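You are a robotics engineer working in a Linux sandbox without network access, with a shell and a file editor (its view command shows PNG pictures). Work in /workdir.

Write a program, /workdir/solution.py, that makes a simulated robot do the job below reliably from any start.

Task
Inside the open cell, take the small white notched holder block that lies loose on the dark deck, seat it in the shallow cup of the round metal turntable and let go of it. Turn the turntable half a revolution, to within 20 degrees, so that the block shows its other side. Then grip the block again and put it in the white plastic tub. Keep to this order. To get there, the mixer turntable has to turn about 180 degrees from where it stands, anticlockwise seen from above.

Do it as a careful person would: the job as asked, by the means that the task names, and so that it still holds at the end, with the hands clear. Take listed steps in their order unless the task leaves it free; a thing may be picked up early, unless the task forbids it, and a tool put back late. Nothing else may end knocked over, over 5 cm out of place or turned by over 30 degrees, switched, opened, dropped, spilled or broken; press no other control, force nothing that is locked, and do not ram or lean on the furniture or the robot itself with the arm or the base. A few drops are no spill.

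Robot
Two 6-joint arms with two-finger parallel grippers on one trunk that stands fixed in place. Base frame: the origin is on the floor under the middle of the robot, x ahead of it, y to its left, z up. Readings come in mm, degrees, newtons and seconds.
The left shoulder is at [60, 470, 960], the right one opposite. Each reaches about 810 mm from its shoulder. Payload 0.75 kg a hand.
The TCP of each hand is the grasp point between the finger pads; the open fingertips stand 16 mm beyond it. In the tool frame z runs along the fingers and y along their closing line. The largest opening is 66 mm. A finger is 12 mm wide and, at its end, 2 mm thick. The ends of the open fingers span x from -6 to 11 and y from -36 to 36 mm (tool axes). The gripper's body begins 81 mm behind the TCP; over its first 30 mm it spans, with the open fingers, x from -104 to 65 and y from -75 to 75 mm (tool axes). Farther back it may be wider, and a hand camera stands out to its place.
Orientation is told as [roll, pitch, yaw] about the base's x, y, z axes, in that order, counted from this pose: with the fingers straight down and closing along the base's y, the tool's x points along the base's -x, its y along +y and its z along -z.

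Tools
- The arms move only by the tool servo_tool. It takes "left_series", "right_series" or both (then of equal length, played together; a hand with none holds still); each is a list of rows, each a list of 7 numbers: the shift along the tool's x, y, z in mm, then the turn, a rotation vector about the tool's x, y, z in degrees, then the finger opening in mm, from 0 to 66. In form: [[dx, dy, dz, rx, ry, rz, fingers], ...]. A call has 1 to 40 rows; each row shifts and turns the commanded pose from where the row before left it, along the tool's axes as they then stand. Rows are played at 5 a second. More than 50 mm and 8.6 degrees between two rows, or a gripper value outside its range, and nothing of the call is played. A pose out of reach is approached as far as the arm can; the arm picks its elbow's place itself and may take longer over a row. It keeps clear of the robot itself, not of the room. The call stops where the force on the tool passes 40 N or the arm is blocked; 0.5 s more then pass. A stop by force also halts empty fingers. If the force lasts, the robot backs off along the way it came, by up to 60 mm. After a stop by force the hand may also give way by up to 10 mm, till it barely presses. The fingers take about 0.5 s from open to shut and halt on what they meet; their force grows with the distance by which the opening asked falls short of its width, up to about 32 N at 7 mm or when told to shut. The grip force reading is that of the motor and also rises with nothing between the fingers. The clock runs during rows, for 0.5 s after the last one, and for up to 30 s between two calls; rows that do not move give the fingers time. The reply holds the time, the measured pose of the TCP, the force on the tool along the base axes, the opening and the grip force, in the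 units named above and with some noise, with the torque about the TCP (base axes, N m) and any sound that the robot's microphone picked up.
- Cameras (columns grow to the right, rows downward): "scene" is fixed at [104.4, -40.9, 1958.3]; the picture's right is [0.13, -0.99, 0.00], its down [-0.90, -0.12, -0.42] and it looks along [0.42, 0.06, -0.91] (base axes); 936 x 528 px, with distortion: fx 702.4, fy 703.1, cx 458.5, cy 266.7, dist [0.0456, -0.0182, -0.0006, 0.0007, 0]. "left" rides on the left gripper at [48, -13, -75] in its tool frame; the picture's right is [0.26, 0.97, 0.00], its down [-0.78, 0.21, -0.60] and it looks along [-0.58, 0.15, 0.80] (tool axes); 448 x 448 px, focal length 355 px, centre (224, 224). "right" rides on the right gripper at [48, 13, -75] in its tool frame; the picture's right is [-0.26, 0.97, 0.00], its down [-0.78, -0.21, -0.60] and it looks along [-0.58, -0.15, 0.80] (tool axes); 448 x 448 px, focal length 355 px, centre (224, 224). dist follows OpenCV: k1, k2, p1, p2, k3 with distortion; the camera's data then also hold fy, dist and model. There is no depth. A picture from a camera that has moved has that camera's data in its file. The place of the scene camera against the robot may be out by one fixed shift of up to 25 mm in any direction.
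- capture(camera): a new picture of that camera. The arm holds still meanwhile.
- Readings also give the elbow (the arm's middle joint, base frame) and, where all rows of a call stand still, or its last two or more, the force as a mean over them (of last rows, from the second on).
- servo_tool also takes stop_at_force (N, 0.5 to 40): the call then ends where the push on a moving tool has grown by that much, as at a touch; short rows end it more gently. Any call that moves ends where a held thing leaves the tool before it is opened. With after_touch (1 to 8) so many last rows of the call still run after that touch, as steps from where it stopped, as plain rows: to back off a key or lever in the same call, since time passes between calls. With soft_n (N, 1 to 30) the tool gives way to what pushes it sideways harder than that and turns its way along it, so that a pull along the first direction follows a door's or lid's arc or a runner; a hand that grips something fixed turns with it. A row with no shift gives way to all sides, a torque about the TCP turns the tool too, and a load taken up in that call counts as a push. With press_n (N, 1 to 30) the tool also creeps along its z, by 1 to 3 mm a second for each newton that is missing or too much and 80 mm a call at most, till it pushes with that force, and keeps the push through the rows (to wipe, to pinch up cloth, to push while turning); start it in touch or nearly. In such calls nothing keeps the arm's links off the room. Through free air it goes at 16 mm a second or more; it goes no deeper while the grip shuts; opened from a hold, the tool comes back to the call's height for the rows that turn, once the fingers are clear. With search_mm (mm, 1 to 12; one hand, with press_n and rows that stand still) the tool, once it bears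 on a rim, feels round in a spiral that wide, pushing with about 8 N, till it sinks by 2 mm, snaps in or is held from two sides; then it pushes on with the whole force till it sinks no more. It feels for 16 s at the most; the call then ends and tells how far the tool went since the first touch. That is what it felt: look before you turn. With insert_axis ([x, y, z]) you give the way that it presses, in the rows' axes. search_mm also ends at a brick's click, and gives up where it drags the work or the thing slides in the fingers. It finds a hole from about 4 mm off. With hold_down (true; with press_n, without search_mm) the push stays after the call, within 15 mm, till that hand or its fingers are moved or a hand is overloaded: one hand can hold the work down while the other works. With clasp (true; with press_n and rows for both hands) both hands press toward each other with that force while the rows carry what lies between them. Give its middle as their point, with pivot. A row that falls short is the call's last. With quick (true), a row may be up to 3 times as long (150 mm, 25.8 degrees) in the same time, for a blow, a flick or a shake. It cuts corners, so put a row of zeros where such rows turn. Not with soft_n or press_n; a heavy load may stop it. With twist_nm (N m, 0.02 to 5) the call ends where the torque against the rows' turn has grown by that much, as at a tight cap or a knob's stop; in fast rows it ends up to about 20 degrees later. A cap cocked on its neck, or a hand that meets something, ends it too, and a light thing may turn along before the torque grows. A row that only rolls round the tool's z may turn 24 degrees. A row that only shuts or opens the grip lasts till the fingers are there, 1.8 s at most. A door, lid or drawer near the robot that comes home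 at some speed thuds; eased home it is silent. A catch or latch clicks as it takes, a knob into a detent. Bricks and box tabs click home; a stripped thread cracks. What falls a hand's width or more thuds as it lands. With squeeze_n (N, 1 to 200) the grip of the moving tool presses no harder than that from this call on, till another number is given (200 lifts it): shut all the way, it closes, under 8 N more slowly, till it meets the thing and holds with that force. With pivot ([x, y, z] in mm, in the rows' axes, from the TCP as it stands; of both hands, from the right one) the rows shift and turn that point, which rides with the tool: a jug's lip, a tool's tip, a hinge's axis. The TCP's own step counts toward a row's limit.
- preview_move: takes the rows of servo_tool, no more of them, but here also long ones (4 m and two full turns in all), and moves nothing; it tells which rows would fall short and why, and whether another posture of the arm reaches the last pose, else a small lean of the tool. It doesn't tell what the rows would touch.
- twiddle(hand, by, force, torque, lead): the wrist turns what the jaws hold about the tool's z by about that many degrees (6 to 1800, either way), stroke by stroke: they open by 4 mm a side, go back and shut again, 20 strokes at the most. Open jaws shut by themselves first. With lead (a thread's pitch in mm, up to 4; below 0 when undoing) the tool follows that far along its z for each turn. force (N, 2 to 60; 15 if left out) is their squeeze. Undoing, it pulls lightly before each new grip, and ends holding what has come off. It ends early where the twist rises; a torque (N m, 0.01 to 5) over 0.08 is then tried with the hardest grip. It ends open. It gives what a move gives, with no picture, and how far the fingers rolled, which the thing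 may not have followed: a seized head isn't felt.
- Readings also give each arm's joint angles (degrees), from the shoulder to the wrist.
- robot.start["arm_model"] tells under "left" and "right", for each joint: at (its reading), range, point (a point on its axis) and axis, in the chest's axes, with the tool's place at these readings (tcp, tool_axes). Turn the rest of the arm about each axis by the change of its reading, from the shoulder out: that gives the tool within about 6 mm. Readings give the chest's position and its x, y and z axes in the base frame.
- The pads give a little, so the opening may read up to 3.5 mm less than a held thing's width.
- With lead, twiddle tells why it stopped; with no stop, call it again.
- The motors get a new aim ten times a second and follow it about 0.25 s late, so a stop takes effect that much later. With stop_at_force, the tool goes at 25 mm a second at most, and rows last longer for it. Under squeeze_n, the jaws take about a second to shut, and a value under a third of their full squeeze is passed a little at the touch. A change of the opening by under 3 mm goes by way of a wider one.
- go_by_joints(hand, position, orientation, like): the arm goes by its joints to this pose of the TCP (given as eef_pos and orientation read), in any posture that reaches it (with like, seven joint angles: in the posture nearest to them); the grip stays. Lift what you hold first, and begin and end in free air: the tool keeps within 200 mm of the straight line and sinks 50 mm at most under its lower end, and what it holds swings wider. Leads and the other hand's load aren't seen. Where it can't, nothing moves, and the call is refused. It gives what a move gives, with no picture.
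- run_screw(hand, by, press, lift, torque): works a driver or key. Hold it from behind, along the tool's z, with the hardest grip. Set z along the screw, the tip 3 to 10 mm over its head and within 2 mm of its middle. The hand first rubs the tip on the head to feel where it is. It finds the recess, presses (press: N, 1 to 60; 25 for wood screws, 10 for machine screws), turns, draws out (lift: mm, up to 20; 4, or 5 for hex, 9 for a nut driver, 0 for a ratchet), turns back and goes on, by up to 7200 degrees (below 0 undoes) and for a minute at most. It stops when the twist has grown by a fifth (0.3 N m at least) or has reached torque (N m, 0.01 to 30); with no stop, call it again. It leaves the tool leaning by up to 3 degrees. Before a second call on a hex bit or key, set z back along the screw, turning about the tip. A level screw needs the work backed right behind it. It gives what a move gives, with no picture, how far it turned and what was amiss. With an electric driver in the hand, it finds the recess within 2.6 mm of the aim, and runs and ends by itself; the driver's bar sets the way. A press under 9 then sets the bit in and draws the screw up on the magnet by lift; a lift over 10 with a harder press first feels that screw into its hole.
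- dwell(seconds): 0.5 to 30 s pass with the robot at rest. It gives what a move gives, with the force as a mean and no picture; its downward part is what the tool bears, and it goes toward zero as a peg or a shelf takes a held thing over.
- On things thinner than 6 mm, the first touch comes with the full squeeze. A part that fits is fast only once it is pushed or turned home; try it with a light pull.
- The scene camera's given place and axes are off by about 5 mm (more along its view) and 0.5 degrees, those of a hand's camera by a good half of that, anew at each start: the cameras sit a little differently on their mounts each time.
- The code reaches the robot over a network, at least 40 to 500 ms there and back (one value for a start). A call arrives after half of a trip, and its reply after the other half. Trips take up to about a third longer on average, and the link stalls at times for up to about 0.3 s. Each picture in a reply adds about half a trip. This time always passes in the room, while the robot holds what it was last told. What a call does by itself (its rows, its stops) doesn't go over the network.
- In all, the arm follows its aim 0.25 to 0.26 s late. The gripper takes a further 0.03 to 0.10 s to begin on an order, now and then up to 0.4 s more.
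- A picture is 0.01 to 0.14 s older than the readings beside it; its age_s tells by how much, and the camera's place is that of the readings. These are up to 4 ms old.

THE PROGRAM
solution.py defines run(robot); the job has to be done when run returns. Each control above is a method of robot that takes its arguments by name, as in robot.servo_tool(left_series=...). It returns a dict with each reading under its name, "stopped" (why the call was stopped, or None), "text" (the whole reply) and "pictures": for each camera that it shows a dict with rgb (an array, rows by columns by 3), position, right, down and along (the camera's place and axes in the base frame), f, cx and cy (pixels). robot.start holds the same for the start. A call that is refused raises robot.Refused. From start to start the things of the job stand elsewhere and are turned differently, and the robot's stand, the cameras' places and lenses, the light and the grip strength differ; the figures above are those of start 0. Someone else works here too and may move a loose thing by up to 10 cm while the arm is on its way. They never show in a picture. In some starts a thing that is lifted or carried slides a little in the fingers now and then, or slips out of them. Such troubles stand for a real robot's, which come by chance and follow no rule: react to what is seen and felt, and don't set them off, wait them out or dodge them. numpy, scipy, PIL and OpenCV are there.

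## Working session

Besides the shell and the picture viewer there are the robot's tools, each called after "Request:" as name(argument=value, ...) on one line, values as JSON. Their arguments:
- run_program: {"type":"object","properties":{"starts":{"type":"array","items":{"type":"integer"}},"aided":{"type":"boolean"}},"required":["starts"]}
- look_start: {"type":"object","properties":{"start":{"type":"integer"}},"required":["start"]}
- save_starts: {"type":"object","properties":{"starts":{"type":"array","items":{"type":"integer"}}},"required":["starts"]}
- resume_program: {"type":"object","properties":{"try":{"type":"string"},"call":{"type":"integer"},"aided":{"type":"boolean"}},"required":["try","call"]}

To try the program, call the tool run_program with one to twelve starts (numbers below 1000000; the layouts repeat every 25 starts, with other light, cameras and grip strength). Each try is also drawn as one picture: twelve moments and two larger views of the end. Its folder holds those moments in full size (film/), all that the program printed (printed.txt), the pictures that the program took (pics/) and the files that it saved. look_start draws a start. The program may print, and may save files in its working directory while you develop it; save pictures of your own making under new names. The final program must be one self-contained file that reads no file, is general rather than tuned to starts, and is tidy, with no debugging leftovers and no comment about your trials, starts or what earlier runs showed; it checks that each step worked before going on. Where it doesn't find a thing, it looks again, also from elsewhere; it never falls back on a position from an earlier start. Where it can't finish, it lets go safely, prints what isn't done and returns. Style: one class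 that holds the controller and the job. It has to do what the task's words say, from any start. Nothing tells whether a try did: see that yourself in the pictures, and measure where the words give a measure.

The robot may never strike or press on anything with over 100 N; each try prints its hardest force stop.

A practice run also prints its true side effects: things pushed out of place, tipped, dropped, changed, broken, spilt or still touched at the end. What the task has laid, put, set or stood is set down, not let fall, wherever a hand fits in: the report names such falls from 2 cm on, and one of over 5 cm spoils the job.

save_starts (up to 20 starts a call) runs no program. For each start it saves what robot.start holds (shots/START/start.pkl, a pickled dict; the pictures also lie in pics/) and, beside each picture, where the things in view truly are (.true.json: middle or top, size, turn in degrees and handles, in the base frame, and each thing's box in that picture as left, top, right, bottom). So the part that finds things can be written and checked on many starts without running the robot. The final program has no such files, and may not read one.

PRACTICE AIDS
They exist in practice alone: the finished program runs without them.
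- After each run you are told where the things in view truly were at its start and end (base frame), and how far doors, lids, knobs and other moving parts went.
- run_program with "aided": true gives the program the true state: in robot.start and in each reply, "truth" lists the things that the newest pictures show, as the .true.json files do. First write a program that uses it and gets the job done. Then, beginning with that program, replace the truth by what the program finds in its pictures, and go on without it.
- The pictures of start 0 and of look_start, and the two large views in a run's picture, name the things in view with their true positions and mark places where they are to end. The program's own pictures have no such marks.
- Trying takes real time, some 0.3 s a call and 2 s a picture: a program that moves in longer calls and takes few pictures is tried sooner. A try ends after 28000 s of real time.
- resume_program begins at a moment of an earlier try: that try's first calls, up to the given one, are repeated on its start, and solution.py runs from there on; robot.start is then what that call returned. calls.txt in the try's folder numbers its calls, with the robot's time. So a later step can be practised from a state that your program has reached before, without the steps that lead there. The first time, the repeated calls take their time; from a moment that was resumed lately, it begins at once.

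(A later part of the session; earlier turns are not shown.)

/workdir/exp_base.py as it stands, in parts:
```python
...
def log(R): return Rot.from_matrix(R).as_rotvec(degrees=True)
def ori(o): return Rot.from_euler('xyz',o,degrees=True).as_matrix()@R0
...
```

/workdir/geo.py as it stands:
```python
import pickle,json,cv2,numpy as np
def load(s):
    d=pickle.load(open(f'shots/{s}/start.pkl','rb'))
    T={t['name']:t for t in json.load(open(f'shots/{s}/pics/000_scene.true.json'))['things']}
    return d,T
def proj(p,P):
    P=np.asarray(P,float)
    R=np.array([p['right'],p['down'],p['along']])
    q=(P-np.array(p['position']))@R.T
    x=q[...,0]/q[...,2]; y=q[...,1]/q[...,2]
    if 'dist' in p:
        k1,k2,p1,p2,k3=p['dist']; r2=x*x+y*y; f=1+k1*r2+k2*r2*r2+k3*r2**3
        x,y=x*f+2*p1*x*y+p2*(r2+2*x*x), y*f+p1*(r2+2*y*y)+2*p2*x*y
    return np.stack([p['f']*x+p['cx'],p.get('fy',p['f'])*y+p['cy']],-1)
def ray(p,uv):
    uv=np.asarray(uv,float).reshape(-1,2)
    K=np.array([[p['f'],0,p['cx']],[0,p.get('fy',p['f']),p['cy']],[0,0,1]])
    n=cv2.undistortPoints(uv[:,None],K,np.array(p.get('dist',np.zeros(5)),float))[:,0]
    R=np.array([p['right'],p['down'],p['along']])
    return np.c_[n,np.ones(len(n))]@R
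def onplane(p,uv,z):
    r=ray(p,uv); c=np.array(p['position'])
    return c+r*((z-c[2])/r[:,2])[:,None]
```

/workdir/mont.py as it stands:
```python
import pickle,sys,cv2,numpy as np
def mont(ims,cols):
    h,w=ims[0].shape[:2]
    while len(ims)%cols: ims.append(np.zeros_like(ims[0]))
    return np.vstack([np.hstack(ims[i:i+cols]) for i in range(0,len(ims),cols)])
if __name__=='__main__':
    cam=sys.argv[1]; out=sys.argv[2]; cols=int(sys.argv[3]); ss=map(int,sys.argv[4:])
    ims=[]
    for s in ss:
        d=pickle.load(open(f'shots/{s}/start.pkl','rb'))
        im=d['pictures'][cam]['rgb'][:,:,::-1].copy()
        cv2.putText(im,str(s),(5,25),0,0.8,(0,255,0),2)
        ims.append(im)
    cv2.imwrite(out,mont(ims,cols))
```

View /workdir/start0/pics/000_scene.png

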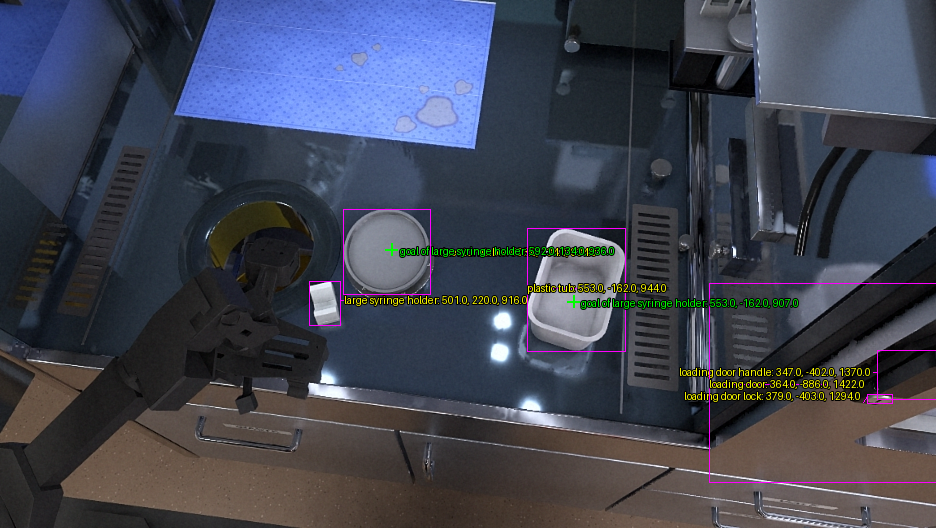

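```bash
cd /workdir; python3 mont.py left v/m.png 4 0 1 2 3 4 5 6 7 8 9 10 11; cat cal3.py; cat cal4.py; cat fing.py | head -60
```

```text
from cal1 import *
exec(open('exp_base.py').read())
np.set_printoptions(linewidth=200,suppress=True)
D=pickle.load(open('cal2.pkl','rb'))
D[12,'right']=D[12,'right'][:-1]
for k in D: D[k]=[it for it in D[k] if it['e']<0.34 and it['m'][0].sum()>120]
sh=np.array([68,62,10,0,-6,238,-112,433,0,0.,0,0,0])
items=[it for k in D for it in D[k]]
def res(it,x,sh):
    ok,tgt,n,ids=it['m']; p=moved(it['p'],x,it['piv']); s=sh[:10].copy(); s[5:8]-=[sh[10],sh[11],sh[11]]
    P=model(p,it['cup']+sh[10:13],s,1)[0]; return ((proj(p,P[ok])-tgt[ok])*n[ok]).sum(1)
from scipy.sparse import lil_matrix
for rep in range(2):
    N=len(items); f=lambda z:np.concatenate([res(it,z[13+6*i:19+6*i],z[:13]) for i,it in enumerate(items)]+[(z[:13]-sh0)/sg])
    sh0=np.array([68,62,10,0,-6,238,-112,433,0,0.,0,0,0]); sg=np.array([.01,9,9,9,9,.01,.01,9,9,9,1,1,1])
    ns=[it['m'][0].sum() for it in items]; S=lil_matrix((sum(ns)+13,13+6*N)); S[:,:13]=1; o=0
    for i,n in enumerate(ns): S[o:o+n,13+6*i:19+6*i]=1; o+=n
    r=least_squares(f,np.r_[sh,np.concatenate([it['x'] for it in items])],loss='soft_l1',f_scale=0.3,jac_sparsity=S,x_scale='jac',max_nfev=25)
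    sh=r.x[:13]; print(sh.round(2),np.median(abs(r.fun)))
    for i,it in enumerate(items):
        it['x']=r.x[13+6*i:19+6*i]; s=sh[:10].copy(); s[5:8]-=[sh[10],sh[11],sh[11]]
        h=[k[1] for k in D if any(it is j for j in D[k])][0]
        it['x'],it['m'],e=fit(it['p'],it['piv'],it['cup']+sh[10:13],s,gray(it['p'],h),it['x'],rngs=(2,),full=1)
pickle.dump((D,sh),open('cal3.pkl','wb'))
from cal1 import *
exec(open('exp_base.py').read())
np.set_printoptions(linewidth=200,suppress=True)
D,sh=pickle.load(open('cal3.pkl','rb'))
for (s,h),its in D.items():
    its=[it for it in its if (it['m'][0]&(it['m'][3]==4)).sum()>15]
    if len(its)<6: continue
    def pred(it,z,mode):
        q=it['q']; d=z[:6].copy()
        if mode>=1:
            d[1]+=z[12]*(np.sin(np.radians(q[1]+11))*.6+np.sin(np.radians(q[1]+q[2]))*.4-.7); d[2]+=z[13]*(np.sin(np.radians(q[1]+q[2]))-1); d[4]+=z[14]*np.sin(np.radians(q[1]+q[2]+q[4]))
        if mode>=2: d-=z[15:21]*np.sign(it['dq'])
        p,R=fk(h,q+d); p0,R0_=fk(h,q)
        return np.r_[p+R@z[6:9]-p0,log(R@rv(z[9:12])@R0_.T)]
    for mode in (0,1,2):
        f=lambda z:np.concatenate([(pred(it,z,mode)-it['x'])/[.5,.5,.5,.15,.15,.15] for it in its]+[z[:6]/3,z[6:9]/2,z[9:12]/.3,z[12:15]/2,z[15:]/.5])
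        r=least_squares(f,np.zeros(21)); e=np.array([pred(it,r.x,mode)-it['x'] for it in its])
        print(s,h,len(its),mode,'rms',np.sqrt((e**2).mean(0)).round(2),'dq',r.x[:6].round(1),'mnt',r.x[6:12].round(1),r.x[12:].round(2) if mode else '')
from cal import *
np.set_printoptions(linewidth=200,suppress=True)
d,T=load(0); 
for h in ('left','right'):
    R=np.mean([ (np.array(load(s)[0]['arm_model'][h]['tool_axes']))@camR(load(s)[0]['pictures'][h]) for s in range(40)],0); print(h,R.T.round(4))
    o=np.mean([ (np.array(load(s)[0]['arm_model'][h]['tool_axes']))@(load(s)[0]['pictures'][h]['position']-np.array(load(s)[0][h+'_eef_pos'])) for s in range(40)],0); print(o.round(2))
    if h=='left': Rc=R; oc=o
def pr(P,m): 
    q=(np.asarray(P)-oc-m)@Rc; return 224+354.8*q[...,:2]/q[...,2:]
G=[66,45,25,8]
obs={'A':(1,[(334.9,172),(301.1,164),(269.7,156),(242.3,150.3)]),'B':(1,[(321.7,198.3),(290.9,193.1),(260,184.6),(232.6,179.4)]),'K':(1,[None,(429,274),(368.6,263.4),(314.9,252)]),
 'a':(-1,[(110.3,116.6),(148.6,125.1),(184,134),(214,141.7)]),'b':(-1,[(108.6,149.7),(145,156),None,None]),'k':(-1,[None,(46,197),(114,207),None]),'bulge':(-1,[None,None,(107,202),(185,218)]),'bulge2':(-1,[None,None,(48,341),(143,353)]),'Bulge':(1,[None,None,(420,267),(357.7,256)])}
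for k,(s,o) in obs.items():
    f=lambda P:np.concatenate([pr(P+[0,s*g/2,0],0)-u for g,u in zip(G,o) if u])
    r=least_squares(f,[0,0,0.]); print(k,r.x.round(1),np.abs(r.fun).max().round(1))
def ray_(u): return Rc@np.r_[(np.array(u)-224)/354.8,1]
for nm,s,o in (('C',1,[(367.4,448),(324.6,448),(280,448),(236,448)]),('c',-1,[(0,365),(23,448),(76,448),(126,448)]),('E',1,[(448,261)])):
    for g,u in zip(G,o):
        r=ray_(u); print(nm,g,(oc+r*((s*g/2-oc[1])/r[1])).round(1))
# outer silhouette line through tip: direction
for s,o in ((1,[(448,213.7),(448,228),(448,269),(406.3,260.6)]),(-1,[(0,124.6),(0,144),(20,170),(69,187)])):
    def f(z):
        out=[]
        for g,u in zip(G,o):
            a=pr(np.array([z[0],s*(g/2+z[1]),16]),0); b=pr(np.array([z[2],s*(g/2+z[3]),-30]),0); t=(b-a)/np.linalg.norm(b-a); out.append(np.cross(np.r_[t,0],np.r_[np.array(u)-a,0])[2])
        return np.r_[out,(z[0]-6)*.5,(z[1]-1.5)*.5]
    r=least_squares(f,[6,1,15,20.]); print(s,r.x.round(1),r.fun.round(1))
```

View /workdir/v/m.png

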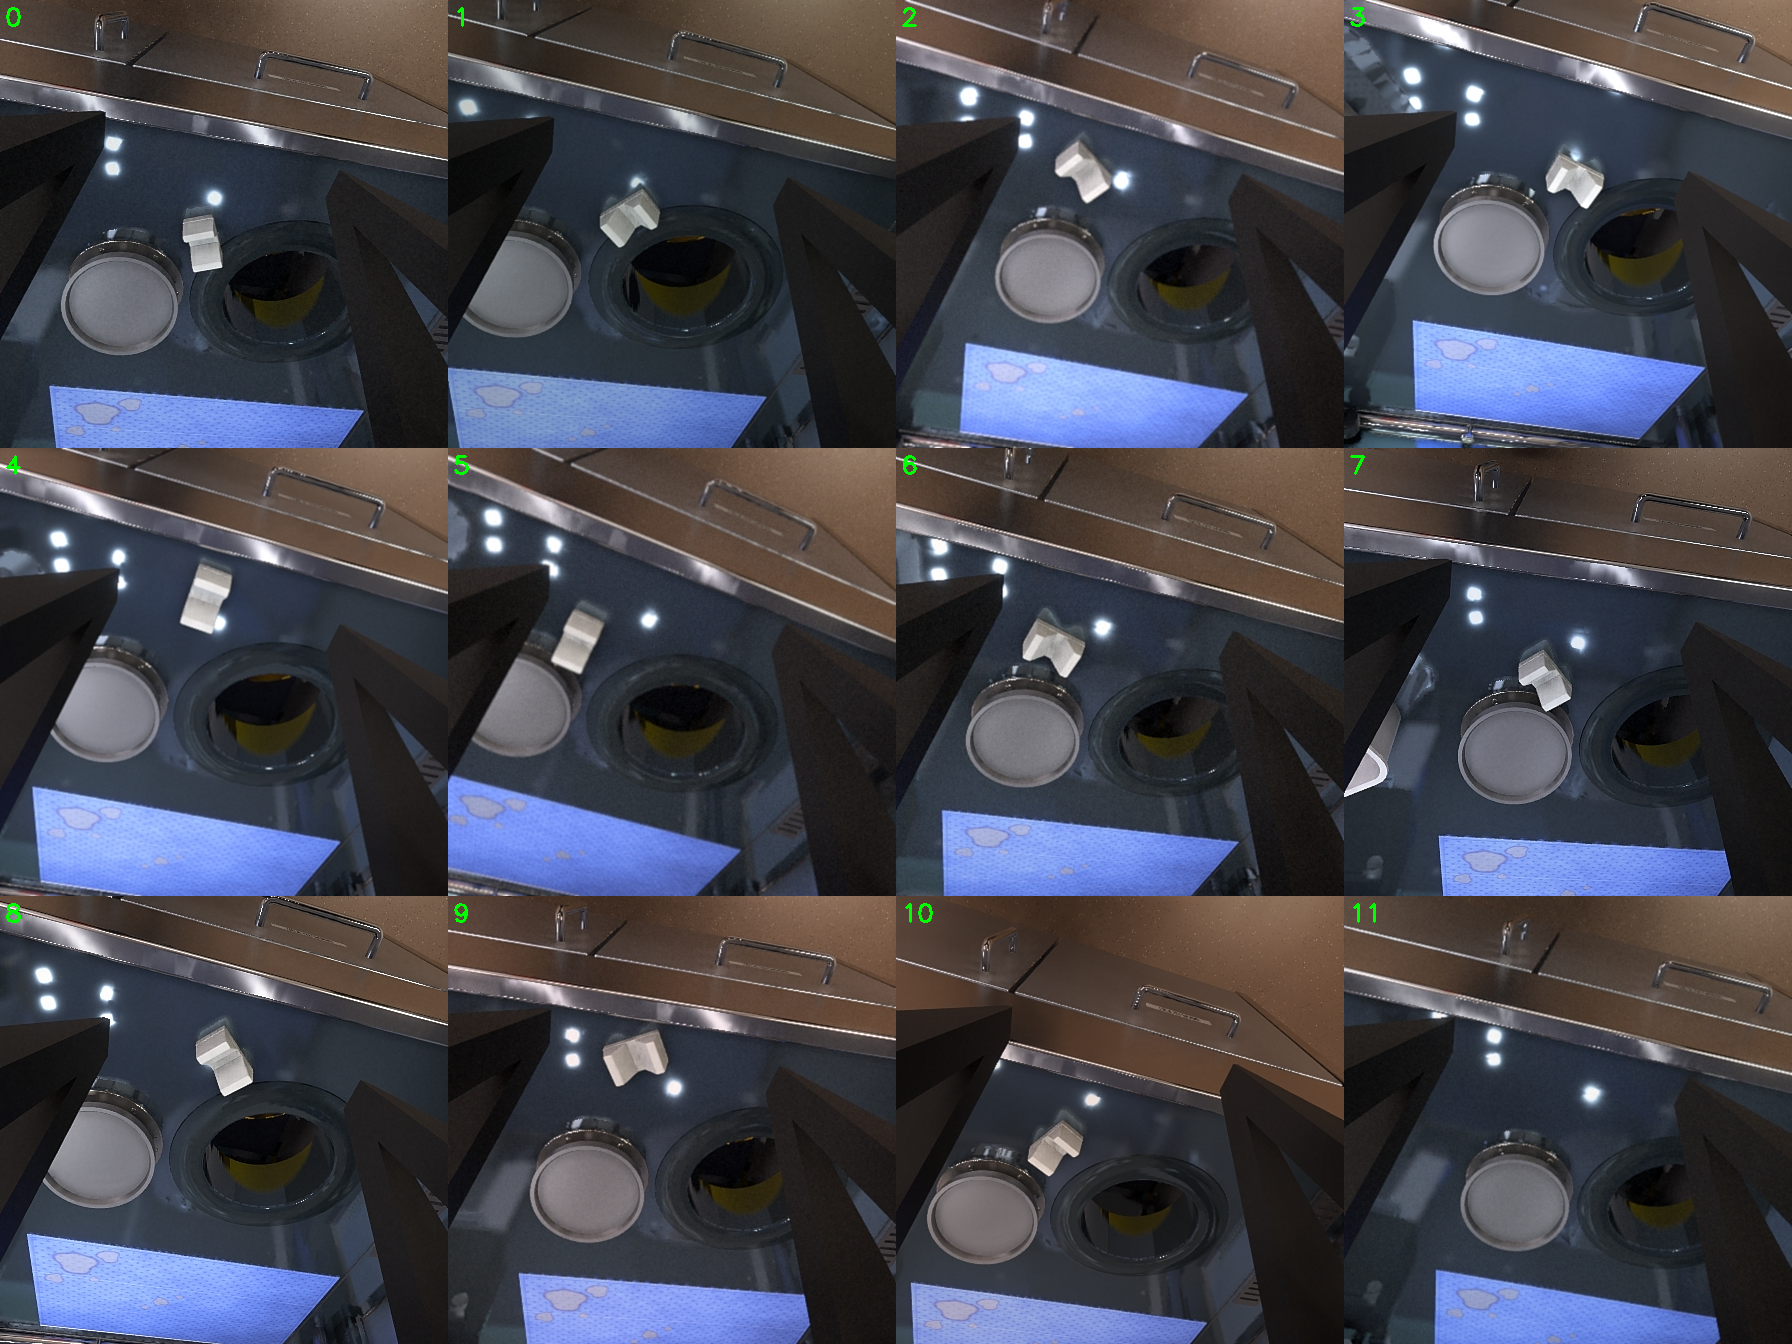

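```bash
cd /workdir; cat > lg.py <<'E'
import pickle,sys,cv2,numpy as np
from mont import mont
def pics(path):
    L=pickle.load(open(path,'rb')); out=[]
    for i,(tag,r,cmd) in enumerate(L):
        for c,p in (r.get('pictures') or {}).items(): out.append((i,c,p,r))
    return L,out
if __name__=='__main__':
    L,o=pics(sys.argv[1]); ims=[]
    print([(i,c[0]) for i,c,p,r in o])
    idx=list(map(int,sys.argv[4:]))
    for i,c,p,r in o:
        if i in idx and c!='scene':
            im=p['rgb'][:,:,::-1].copy(); cv2.putText(im,f'{i}{c[0]}',(5,25),0,0.8,(0,255,0),2); ims.append(im)
    if ims: cv2.imwrite(sys.argv[2],mont(ims,int(sys.argv[3])))
E
python3 lg.py runs/003_start0/log.pkl v/a.png 4 $(seq 1 60); python3 lg.py runs/005_start0/log.pkl v/b.png 4 2 8 14 20 26 28 30 32 $(seq 90 110); cat cal1.py
```

```text
[(3, 'l'), (5, 'l'), (7, 'l'), (9, 'l'), (11, 'l'), (13, 'l'), (15, 'l'), (17, 'l'), (20, 'l'), (22, 'l'), (24, 'l'), (26, 'l'), (28, 'l'), (30, 'l'), (32, 'l'), (34, 'l'), (36, 'l'), (37, 's'), (39, 'l'), (41, 'l'), (42, 's')]
[(0, 's'), (0, 'r'), (0, 'l'), (2, 'l'), (4, 'l'), (6, 'l'), (8, 'l'), (10, 'l'), (12, 'l'), (14, 'l'), (16, 'l'), (18, 'l'), (20, 'l'), (22, 'l'), (24, 'l'), (26, 'l'), (28, 'l'), (30, 'l'), (32, 'l'), (34, 'l'), (36, 'l'), (38, 'l'), (43, 'l'), (48, 'l'), (53, 'l'), (58, 'l'), (63, 'l'), (68, 'l'), (73, 'l'), (78, 'l'), (83, 'l'), (88, 's'), (90, 'r'), (92, 'r'), (94, 'r'), (96, 'r'), (98, 'r'), (100, 'r'), (102, 'r'), (104, 'r'), (105, 's')]
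from cal import *
from mont import mont
import sys
def model(p,cup,sh,full):
    Ro,Ri,Ht,Hf,Hb,mx,my0,my1,ax,ay=sh; B=rv([ax,ay,0])@basis(AX)
    a=np.arange(0,2*np.pi,0.06); P=[];Q=[];pol=[];ids=[]
    def add(A,Bq,po,k): P.append(A);Q.append(Bq);pol.append(np.full(len(A),po));ids.append(np.full(len(A),k))
    add(circ(cup,B,Ro,Ht,a),circ(cup,B,Ro,Ht,a+.01),-1,0)
    if full:
        add(circ(cup,B,Ri,Ht,a),circ(cup,B,Ri,Ht,a+.01),0,1)
        add(circ(cup,B,Ri,Hf,a),circ(cup,B,Ri,Hf,a+.01),0,2)
        add(circ(cup,B,Ro,Hb,a),circ(cup,B,Ro,Hb,a+.01),-1,3)
    c=np.r_[cup[:2],900]; t=np.linspace(0,1,50)[:,None]
    for A,Bq in (([mx,my1,0],[mx,my0,0]),([mx,my0,0],[mx+300,my0,0]),([mx+300,my1,0],[mx,my1,0])):
        A=c+A;Bq=c+Bq; add(A+t*(Bq-A),A+(t+.002)*(Bq-A),-1,4)
    return np.vstack(P),np.vstack(Q),np.concatenate(pol),np.concatenate(ids),B
def samples(p,cup,sh,full):
    P,Q,pol,ids,B=model(p,cup,sh,full); uv=proj(p,P); t=proj(p,Q)-uv; t/=np.linalg.norm(t,axis=1)[:,None]
    n=np.c_[-t[:,1],t[:,0]]
    v=np.array(p['position'])-P; rad=(P-cup)@B; rad[:,2]=0; rad=rad/np.linalg.norm(rad,axis=1)[:,None]@B.T
    cs=(rad*v).sum(1)/np.linalg.norm(v,axis=1)
    vis=np.where(ids==2,cs<-0.25,np.where(ids==3,cs>0.25,True))&((-v)@np.array(p['along'])>20)
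    return uv,n,pol,ids,vis
def coarse(p,piv,cup,sh,g):
    gb=cv2.GaussianBlur(p['rgb'].astype(np.float32).mean(2),(0,0),2.5); gb[np.isnan(g)]=np.nan
    gx=np.nan_to_num(cv2.Sobel(gb,cv2.CV_32F,1,0))/8; gy=np.nan_to_num(cv2.Sobel(gb,cv2.CV_32F,0,1))/8
    best=(-1e9,)
    R=camR(p)
    for rz in np.arange(-6,6.1,2):
      for dz in (-10,0,10):
        x=np.r_[R[:,2]*dz,R[:,2]*rz]; q=moved(p,x,np.array(p['position'])); uv,n,pol,ids,vis=samples(q,cup,sh,0)
        uv,n,pol=uv[vis],n[vis],pol[vis]
        S=np.stack(np.meshgrid(np.arange(-50,51,2.),np.arange(-50,51,2.)),-1).reshape(-1,1,2)
        U=(uv[None]+S).astype(np.float32)
        d=(cv2.remap(gx,U[...,0],U[...,1],1)*n[:,0]+cv2.remap(gy,U[...,0],U[...,1],1)*n[:,1])*pol
        sc=np.clip(d,-5,5).sum(1); k=sc.argmax()
        if sc[k]>best[0]: best=(sc[k],x,S[k,0])
    _,x,s=best; w=x[3:]+np.degrees(R[:,0]*s[1]-R[:,1]*s[0])/400
    q=moved(p,np.r_[x[:3],w],np.array(p['position']))
    return np.r_[q['position']-(piv+rv(w)@(np.array(p['position'])-piv)),w]
def fit(p,piv,cup,sh,g,x,rngs=(10,7,4,2.5,2),full=0):
    for rng in rngs:
        uv,n,pol,ids,vis=samples(moved(p,x,piv),cup,sh,full and rng<3); t,ok,b=measure(g,uv,n,rng,pol); ok&=vis
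        tgt=uv+n*t[:,None]; P=model(p,cup,sh,full and rng<3)[0]
        f=lambda x:np.r_[((proj(moved(p,x,piv),P[ok])-tgt[ok])*n[ok]).sum(1),x[:3]/30,x[3:]/10]
        r=least_squares(f,x,loss='soft_l1',f_scale=0.4); x=r.x
    return x,(ok,tgt,n,ids),np.median(np.abs(r.fun))
if __name__=='__main__':
    sh=np.array([68,62,10,0,-6,238,-112,433,0,0.])
    items=[]
    L=pickle.load(open('runs/003_start0/log.pkl','rb'))
    for i in (3,5,7,9,11,13,15): items.append((f'r{i}',L[i][1]['pictures']['left'],np.array([592,134,936.]),L[i-1][1]['left_joint angles']))
    for s in range(0,20):
        d,T=load(s); items.append((f's{s}',d['pictures']['left'],np.array(T['mixer cup']['top']),d['left_joint angles']))
    X=[];ims=[]
    for nm,p,cup,q in items:
        g=gray(p,'left'); piv,Rt=toolof(p,'left'); x=coarse(p,piv,cup,sh,g); x,m,e=fit(p,piv,cup,sh,g,x); X.append(x)
        print(nm,x.round(1),'tool',(Rt.T@x[3:]).round(1),round(e,2),m[0].sum(),q)
        im=p['rgb'][:,:,::-1].copy(); uv,n,pol,ids,vis=samples(moved(p,x,piv),cup,sh,1)
        for u in uv[vis]:
            if 0<=u[0]<447 and 0<=u[1]<447: im[int(u[1]+.5),int(u[0]+.5)]=(0,0,255)
        ims.append(im)
    cv2.imwrite('v/a.png',cv2.resize(mont([ims[k] for k in (2,5,6,7)],2),None,fx=1.5,fy=1.5))
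    pickle.dump((items,X),open('cal1.pkl','wb'))
```

View /workdir/v/a.png

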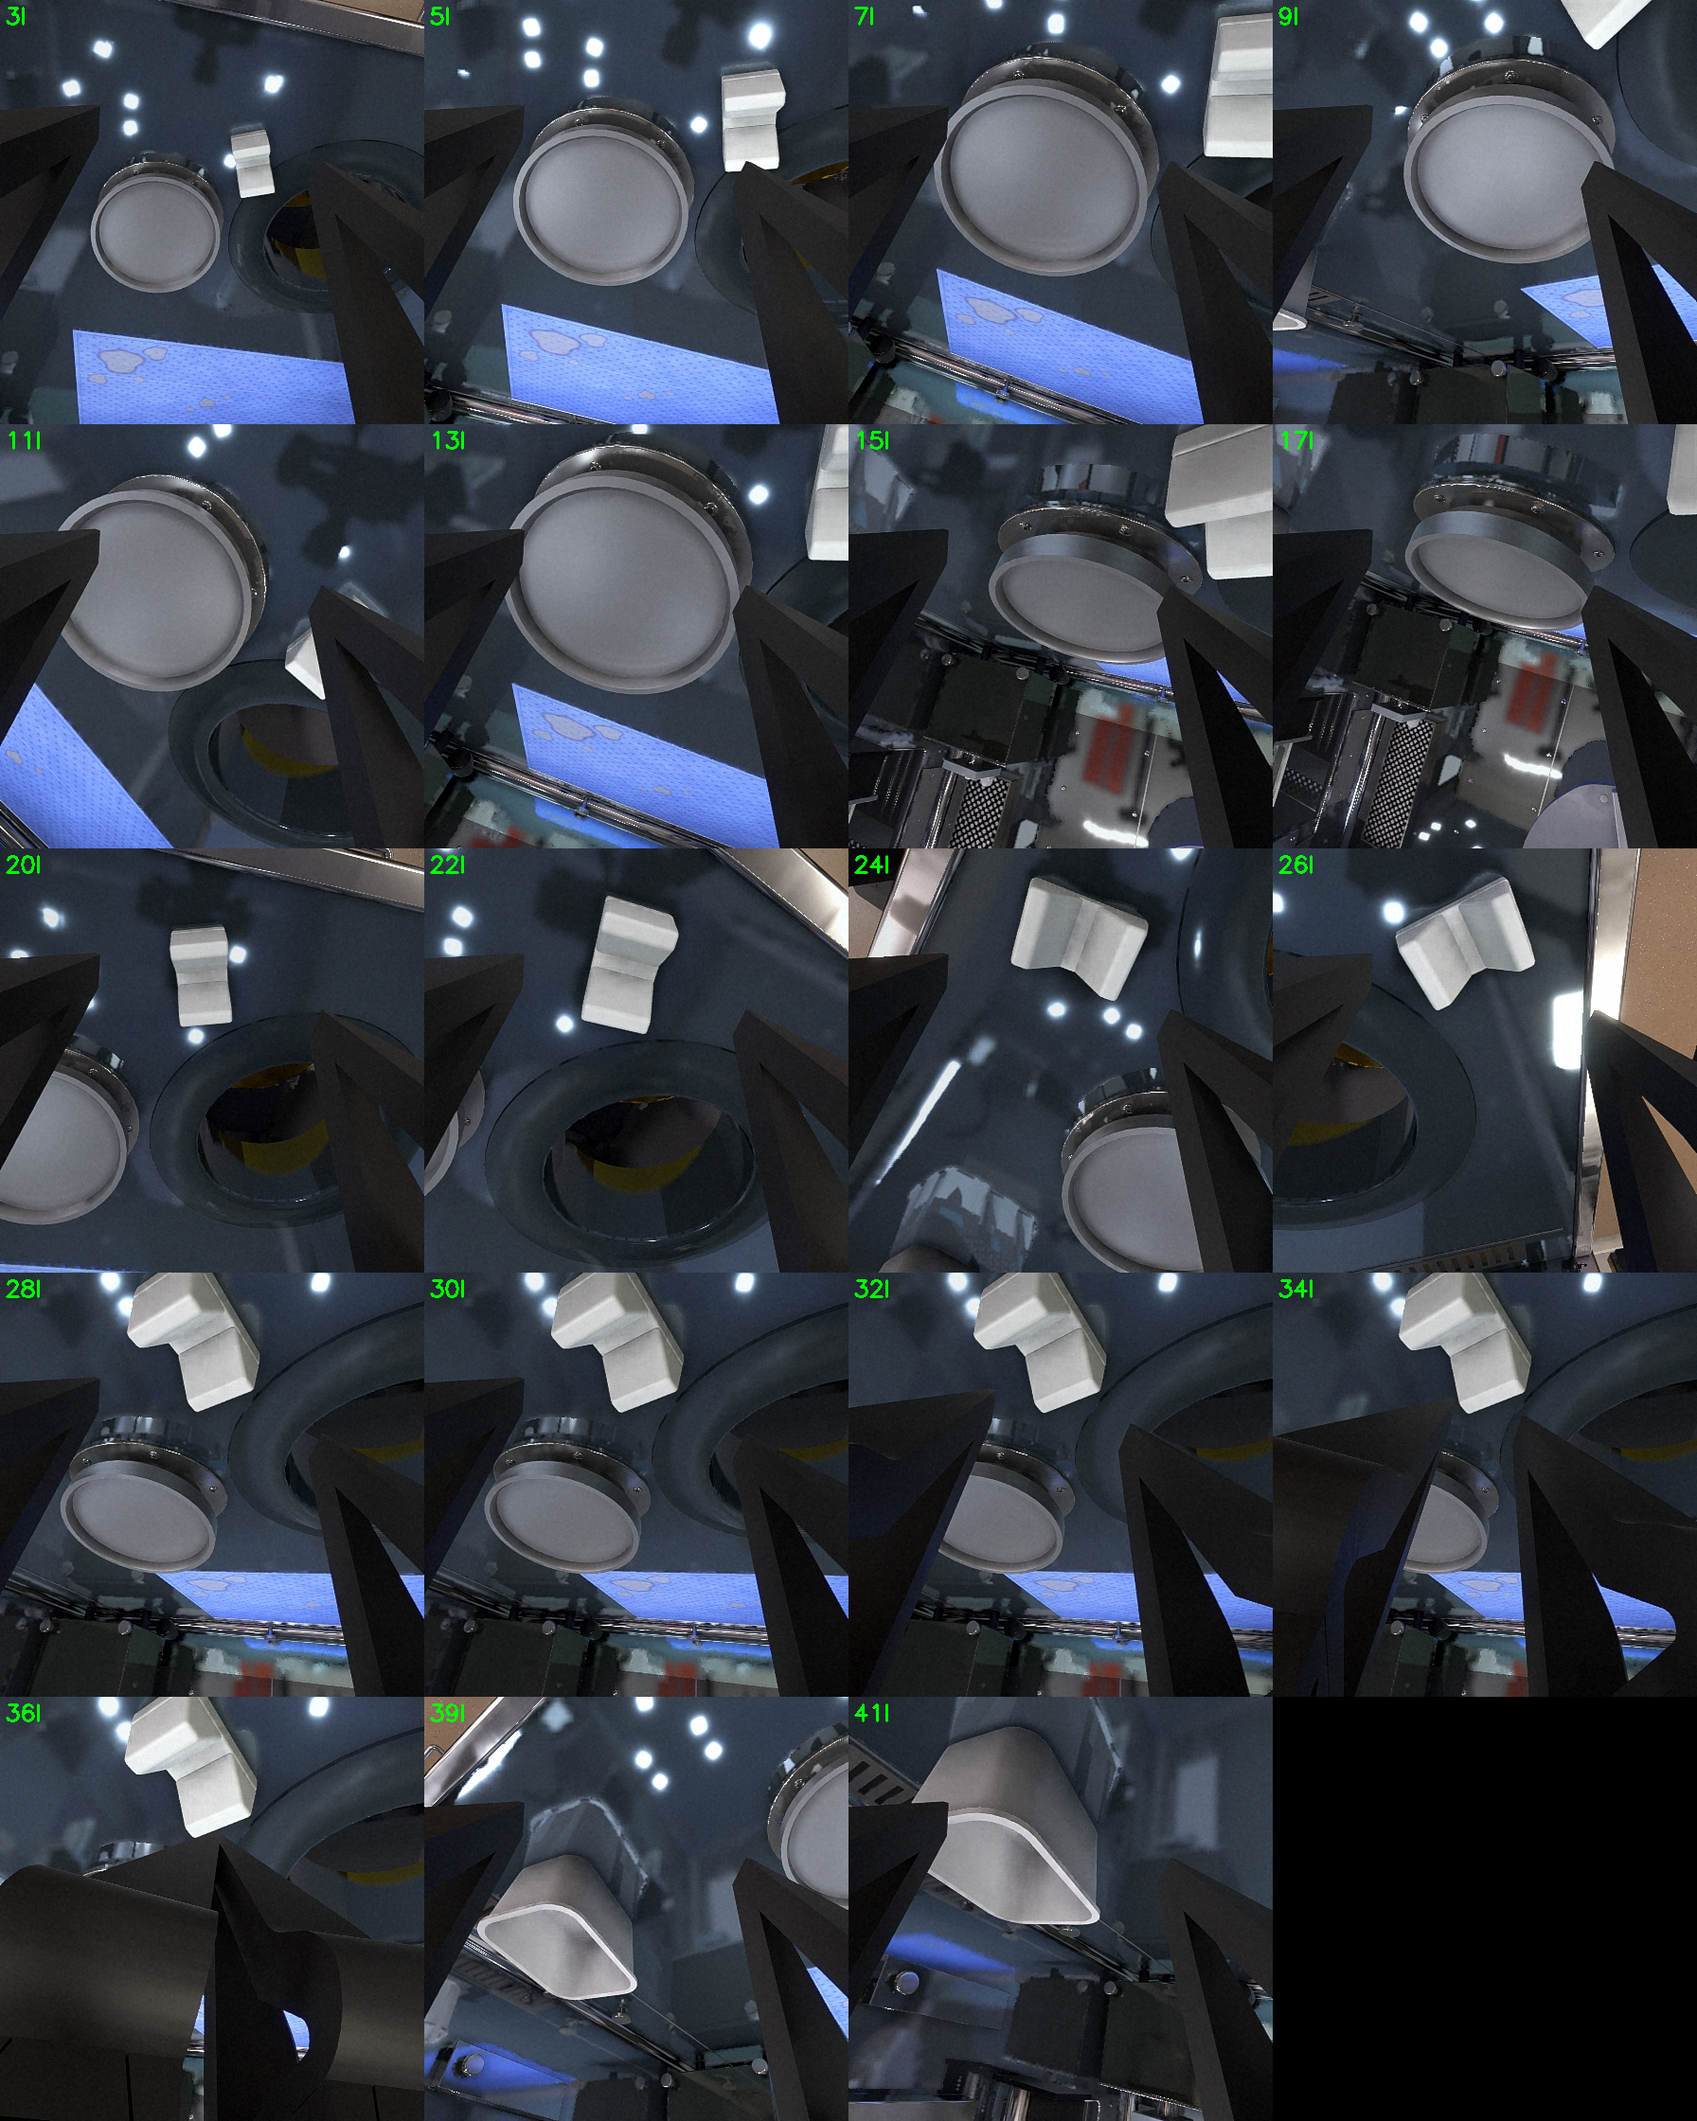

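View /workdir/v/b.png

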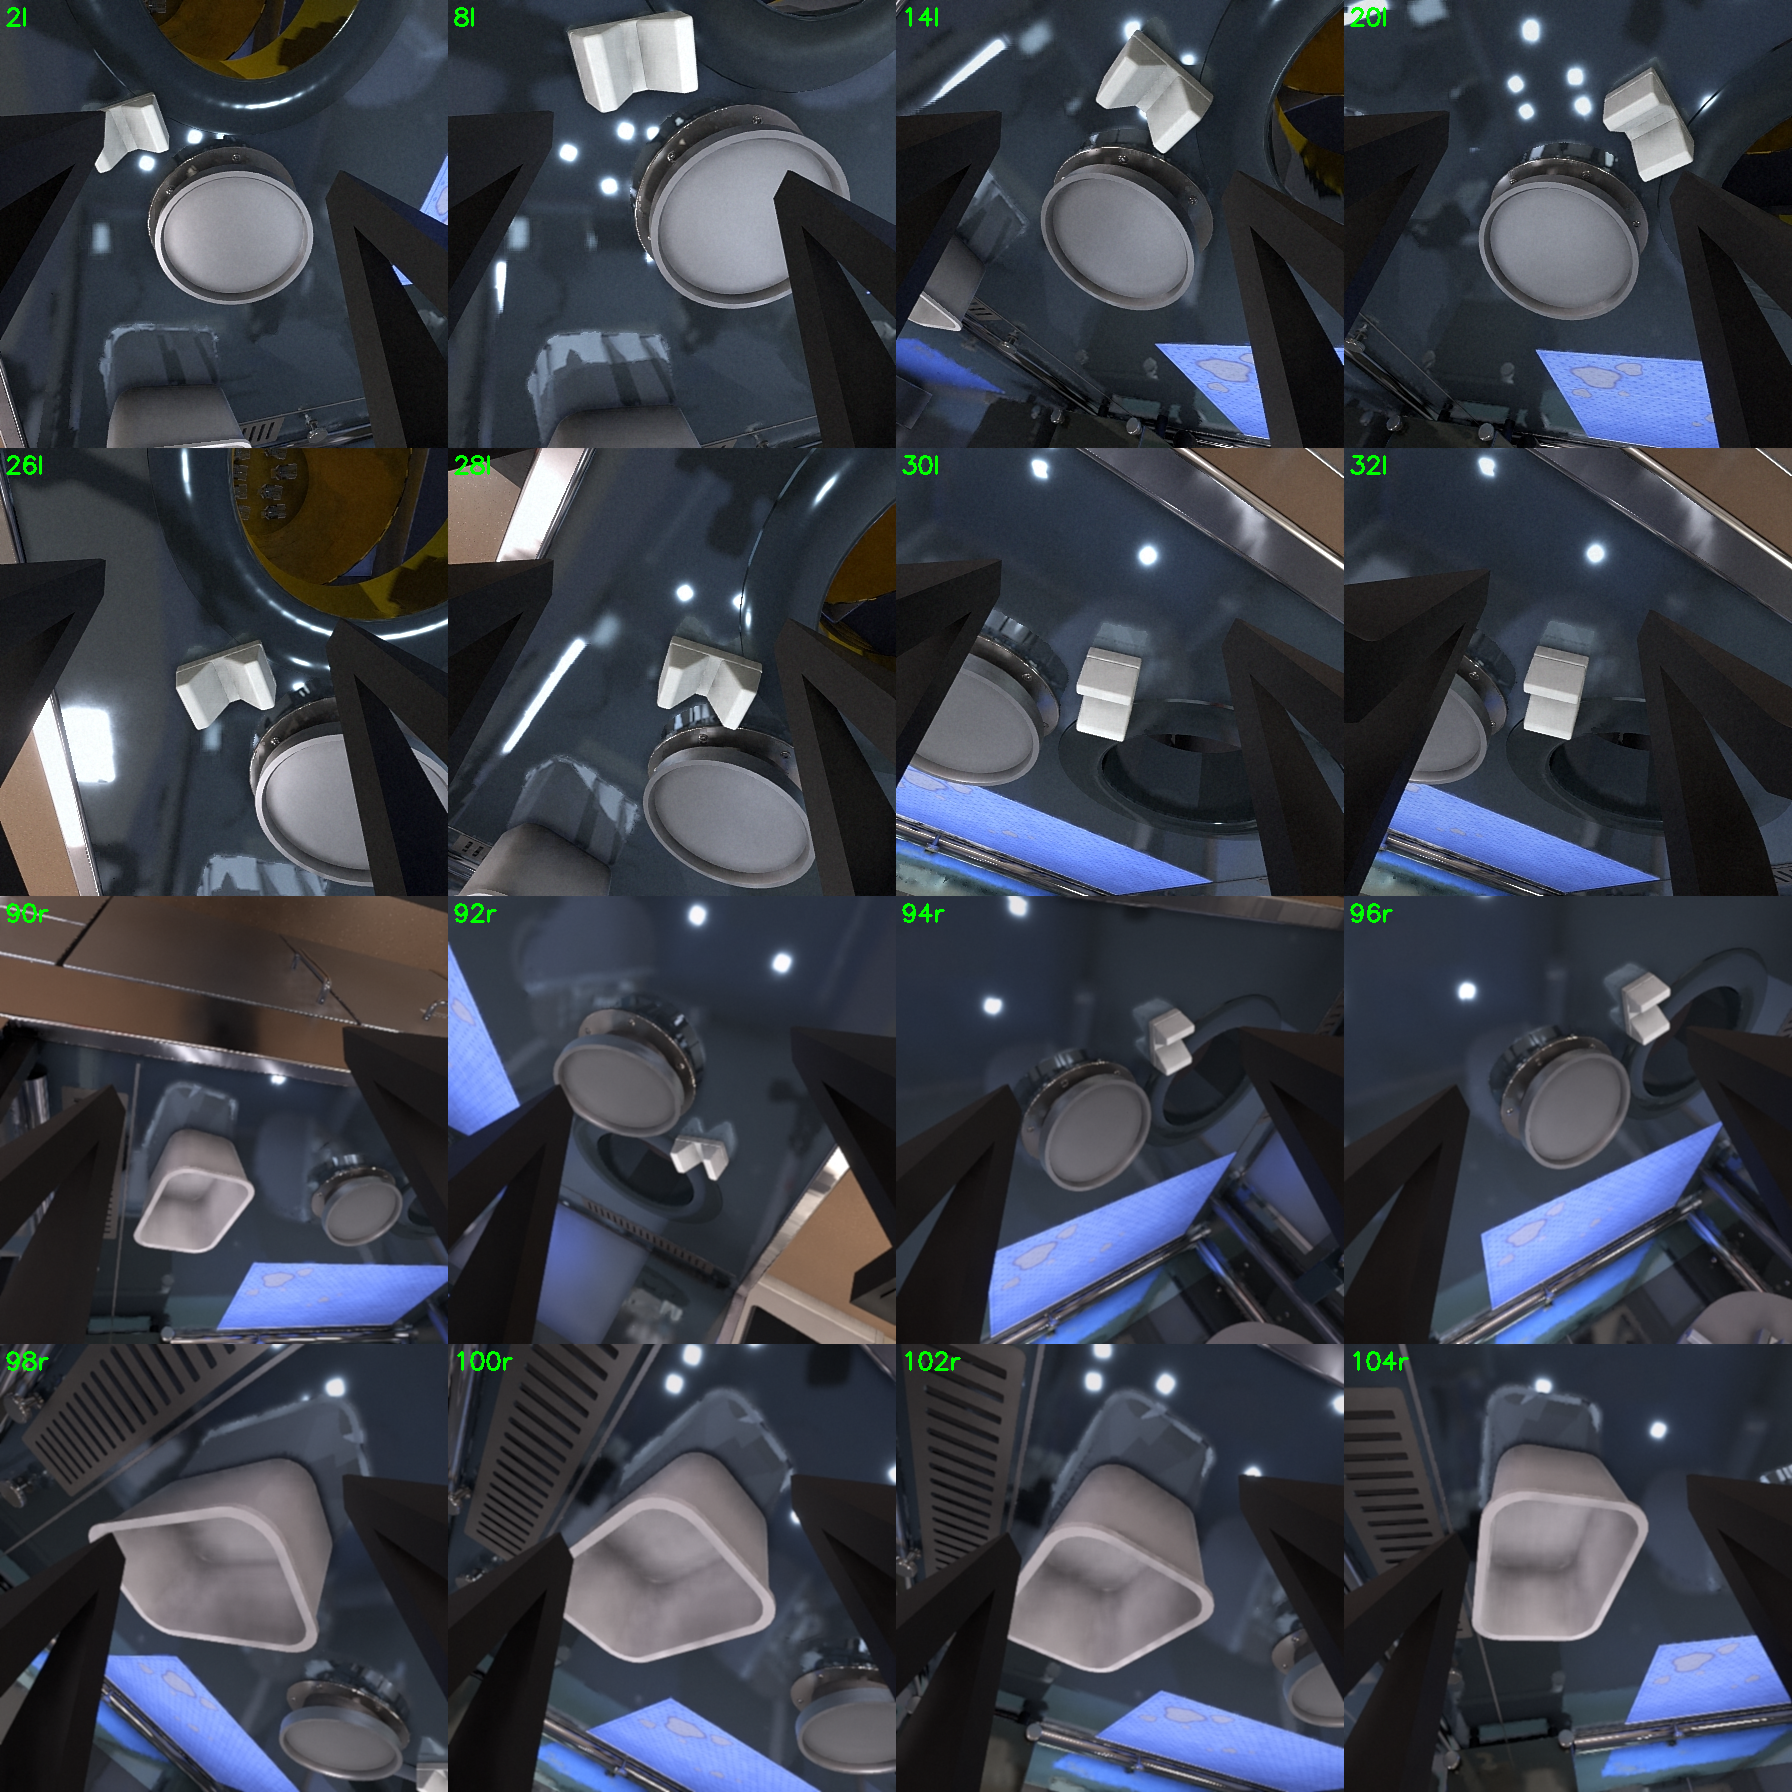

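```bash
cd /workdir; cat > t1.py <<'E'
from lg import *
from geo import load
exec(open('exp_base.py').read())
np.set_printoptions(linewidth=200,suppress=True,precision=3)
L,o=pics('runs/003_start0/log.pkl'); D={i:p for i,c,p,r in o}
L2,o2=pics('runs/005_start0/log.pkl'); D2={i:p for i,c,p,r in o2}
def cr(p,x,y,w=180): return cv2.resize(p['rgb'][y:y+w,x:x+w,::-1],(540,540),interpolation=cv2.INTER_CUBIC)
cv2.imwrite('v/a.png',mont([cr(D[28],115,0),cr(D[24],155,10),cr(D[15],268,0),cr(D2[28],195,165,135),cr(D2[30],145,180,135),cr(D[22],125,35)],3))
for h in ('left','right'):
    M=[]
    for s in range(40):
        d,T=load(s); p=d['pictures'][h]; R=ori(d[h+'_orientation']); C=np.array([p['right'],p['down'],p['along']]).T
        M.append(np.r_[R.T@(p['position']-np.array(d[h+'_eef_pos'])),log(R.T@C),p['f'],p['cx'],p['cy']])
    print(h,np.mean(M,0),np.std(M,0))
print({k:(v if k!='rgb' else 0) for k,v in d['pictures']['left'].items()}); print({k:(v if k!='rgb' else 0) for k,v in d['pictures']['scene'].items()}); print(d.keys())
print(np.std([load(s)[0]['chest position'] for s in range(40)],0))
print(d['arm_model']['left'])
print({k:v for k,v in L2[3][1].items() if k not in('pictures','truth')})
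E
python3 t1.py
```

```text
left [ 48.234 -12.697 -74.247 -31.163 -23.981  72.427 354.8   224.    224.   ] [0.337 0.326 0.22  0.055 0.06  0.057 0.    0.    0.   ]
right [ 48.279  12.716 -74.72  -25.673 -33.356 100.795 354.8   224.    224.   ] [0.389 0.354 0.181 0.066 0.072 0.051 0.    0.    0.   ]
{'position': array([ 236.1,  199.7, 1249.3]), 'right': array([-0.255,  0.967,  0.01 ]), 'down': array([0.78 , 0.2  , 0.593]), 'along': array([ 0.571,  0.159, -0.805]), 'f': 354.8, 'cx': 224.0, 'cy': 224.0, 'age_s': 0.02, 'rgb': 0}
{'position': array([ 126.4,  415.5, 1872.3]), 'right': array([-0.868, -0.497,  0.   ]), 'down': array([-0.422,  0.737, -0.529]), 'along': array([ 0.263, -0.459, -0.849]), 'f': 521.4, 'cx': 458.5, 'cy': 266.7, 'fy': 521.9, 'dist': array([ 0.046, -0.018, -0.001,  0.001,  0.   ]), 'model': 'radial', 'age_s': 0.095, 'rgb': 0}
dict_keys(['stopped', 'text', 't', 'left_eef_pos', 'left_orientation', 'left_wrist_force', 'left_ft_torque', 'left_grip_width', 'left_grasp_force', 'left_joint angles', 'left_elbow', 'right_eef_pos', 'right_orientation', 'right_wrist_force', 'right_ft_torque', 'right_grip_width', 'right_grasp_force', 'right_joint angles', 'right_elbow', 'chest position', 'chest axes', 'pictures', 'arm_model'])
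[0.088 0.107 0.114]
{'at': [49.01, 1.3, 0.0, 65.94, 0.03, 113.43, 48.9], 'range': [[-175.0, 175.0], [-104.0, 70.0], [0.0, 0.0], [2.0, 178.0], [-175.0, 175.0], [-105.0, 126.0], [-175.0, 175.0]], 'point': [[60.0, 470.0, -48.0], [60.0, 470.0, 0.0], [60.0, 470.0, 0.0], [103.5, 419.9, 298.6], [224.5, 280.7, 376.0], [285.0, 211.1, 414.6], [284.1, 212.0, 309.9]], 'axis': [[0.0, 0.0, -1.0], [0.7548, 0.656, 0.0], [0.0, 0.0, 0.0], [0.7548, 0.656, 0.0], [-0.6049, 0.696, -0.3869], [0.7549, 0.6558, -0.0005], [0.0081, -0.0085, 0.9999]], 'slides': [False, False, False, False, False, False, False], 'tcp': [283.4, 212.8, 214.9], 'tool_axes': [[-1.0, 0.0013, 0.0073], [0.0014, 1.0, 0.0085], [-0.0073, 0.0085, -0.9999]]}
{'stopped': None, 't': 6.0, 'left_eef_pos': [521.4, 251.7, 1094.6], 'left_orientation': [16.9, 1.8, -93.1], 'left_wrist_force': [15.2, -8.8, 10.5], 'left_mean force': [12.61, -7.74, 10.13], 'left_ft_torque': [0.25, 0.25, 0.05], 'left_grip_width': 66.0, 'left_grasp_force': 0.1, 'left_joint angles': [28.8, 22.1, 0.0, 54.4, -8.8, 88.9, -65.6], 'left_elbow': [207.1, 389.1, 1216.0], 'right_eef_pos': [227.9, -642.0, 1158.1], 'right_orientation': [0.3, 0.2, -0.1], 'right_wrist_force': [-0.2, -0.6, 0.8], 'right_mean force': [0.32, -0.85, 0.7], 'right_ft_torque': [0.01, 0.05, 0.04], 'right_grip_width': 66.0, 'right_grasp_force': 0.1, 'right_joint angles': [-45.7, -19.3, 0.0, 90.8, 0.0, 108.9, -45.7], 'right_elbow': [30.1, -439.1, 1262.9], "left joints allow a turn about the tool's z of": [110.0, -240.0], 'chest position': [-0.0, 0.1, 959.8], 'chest axes': [[1.0, 0.0, 0.0], [0.0, 1.0, 0.0], [0.0, 0.0, 1.0]]}
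```

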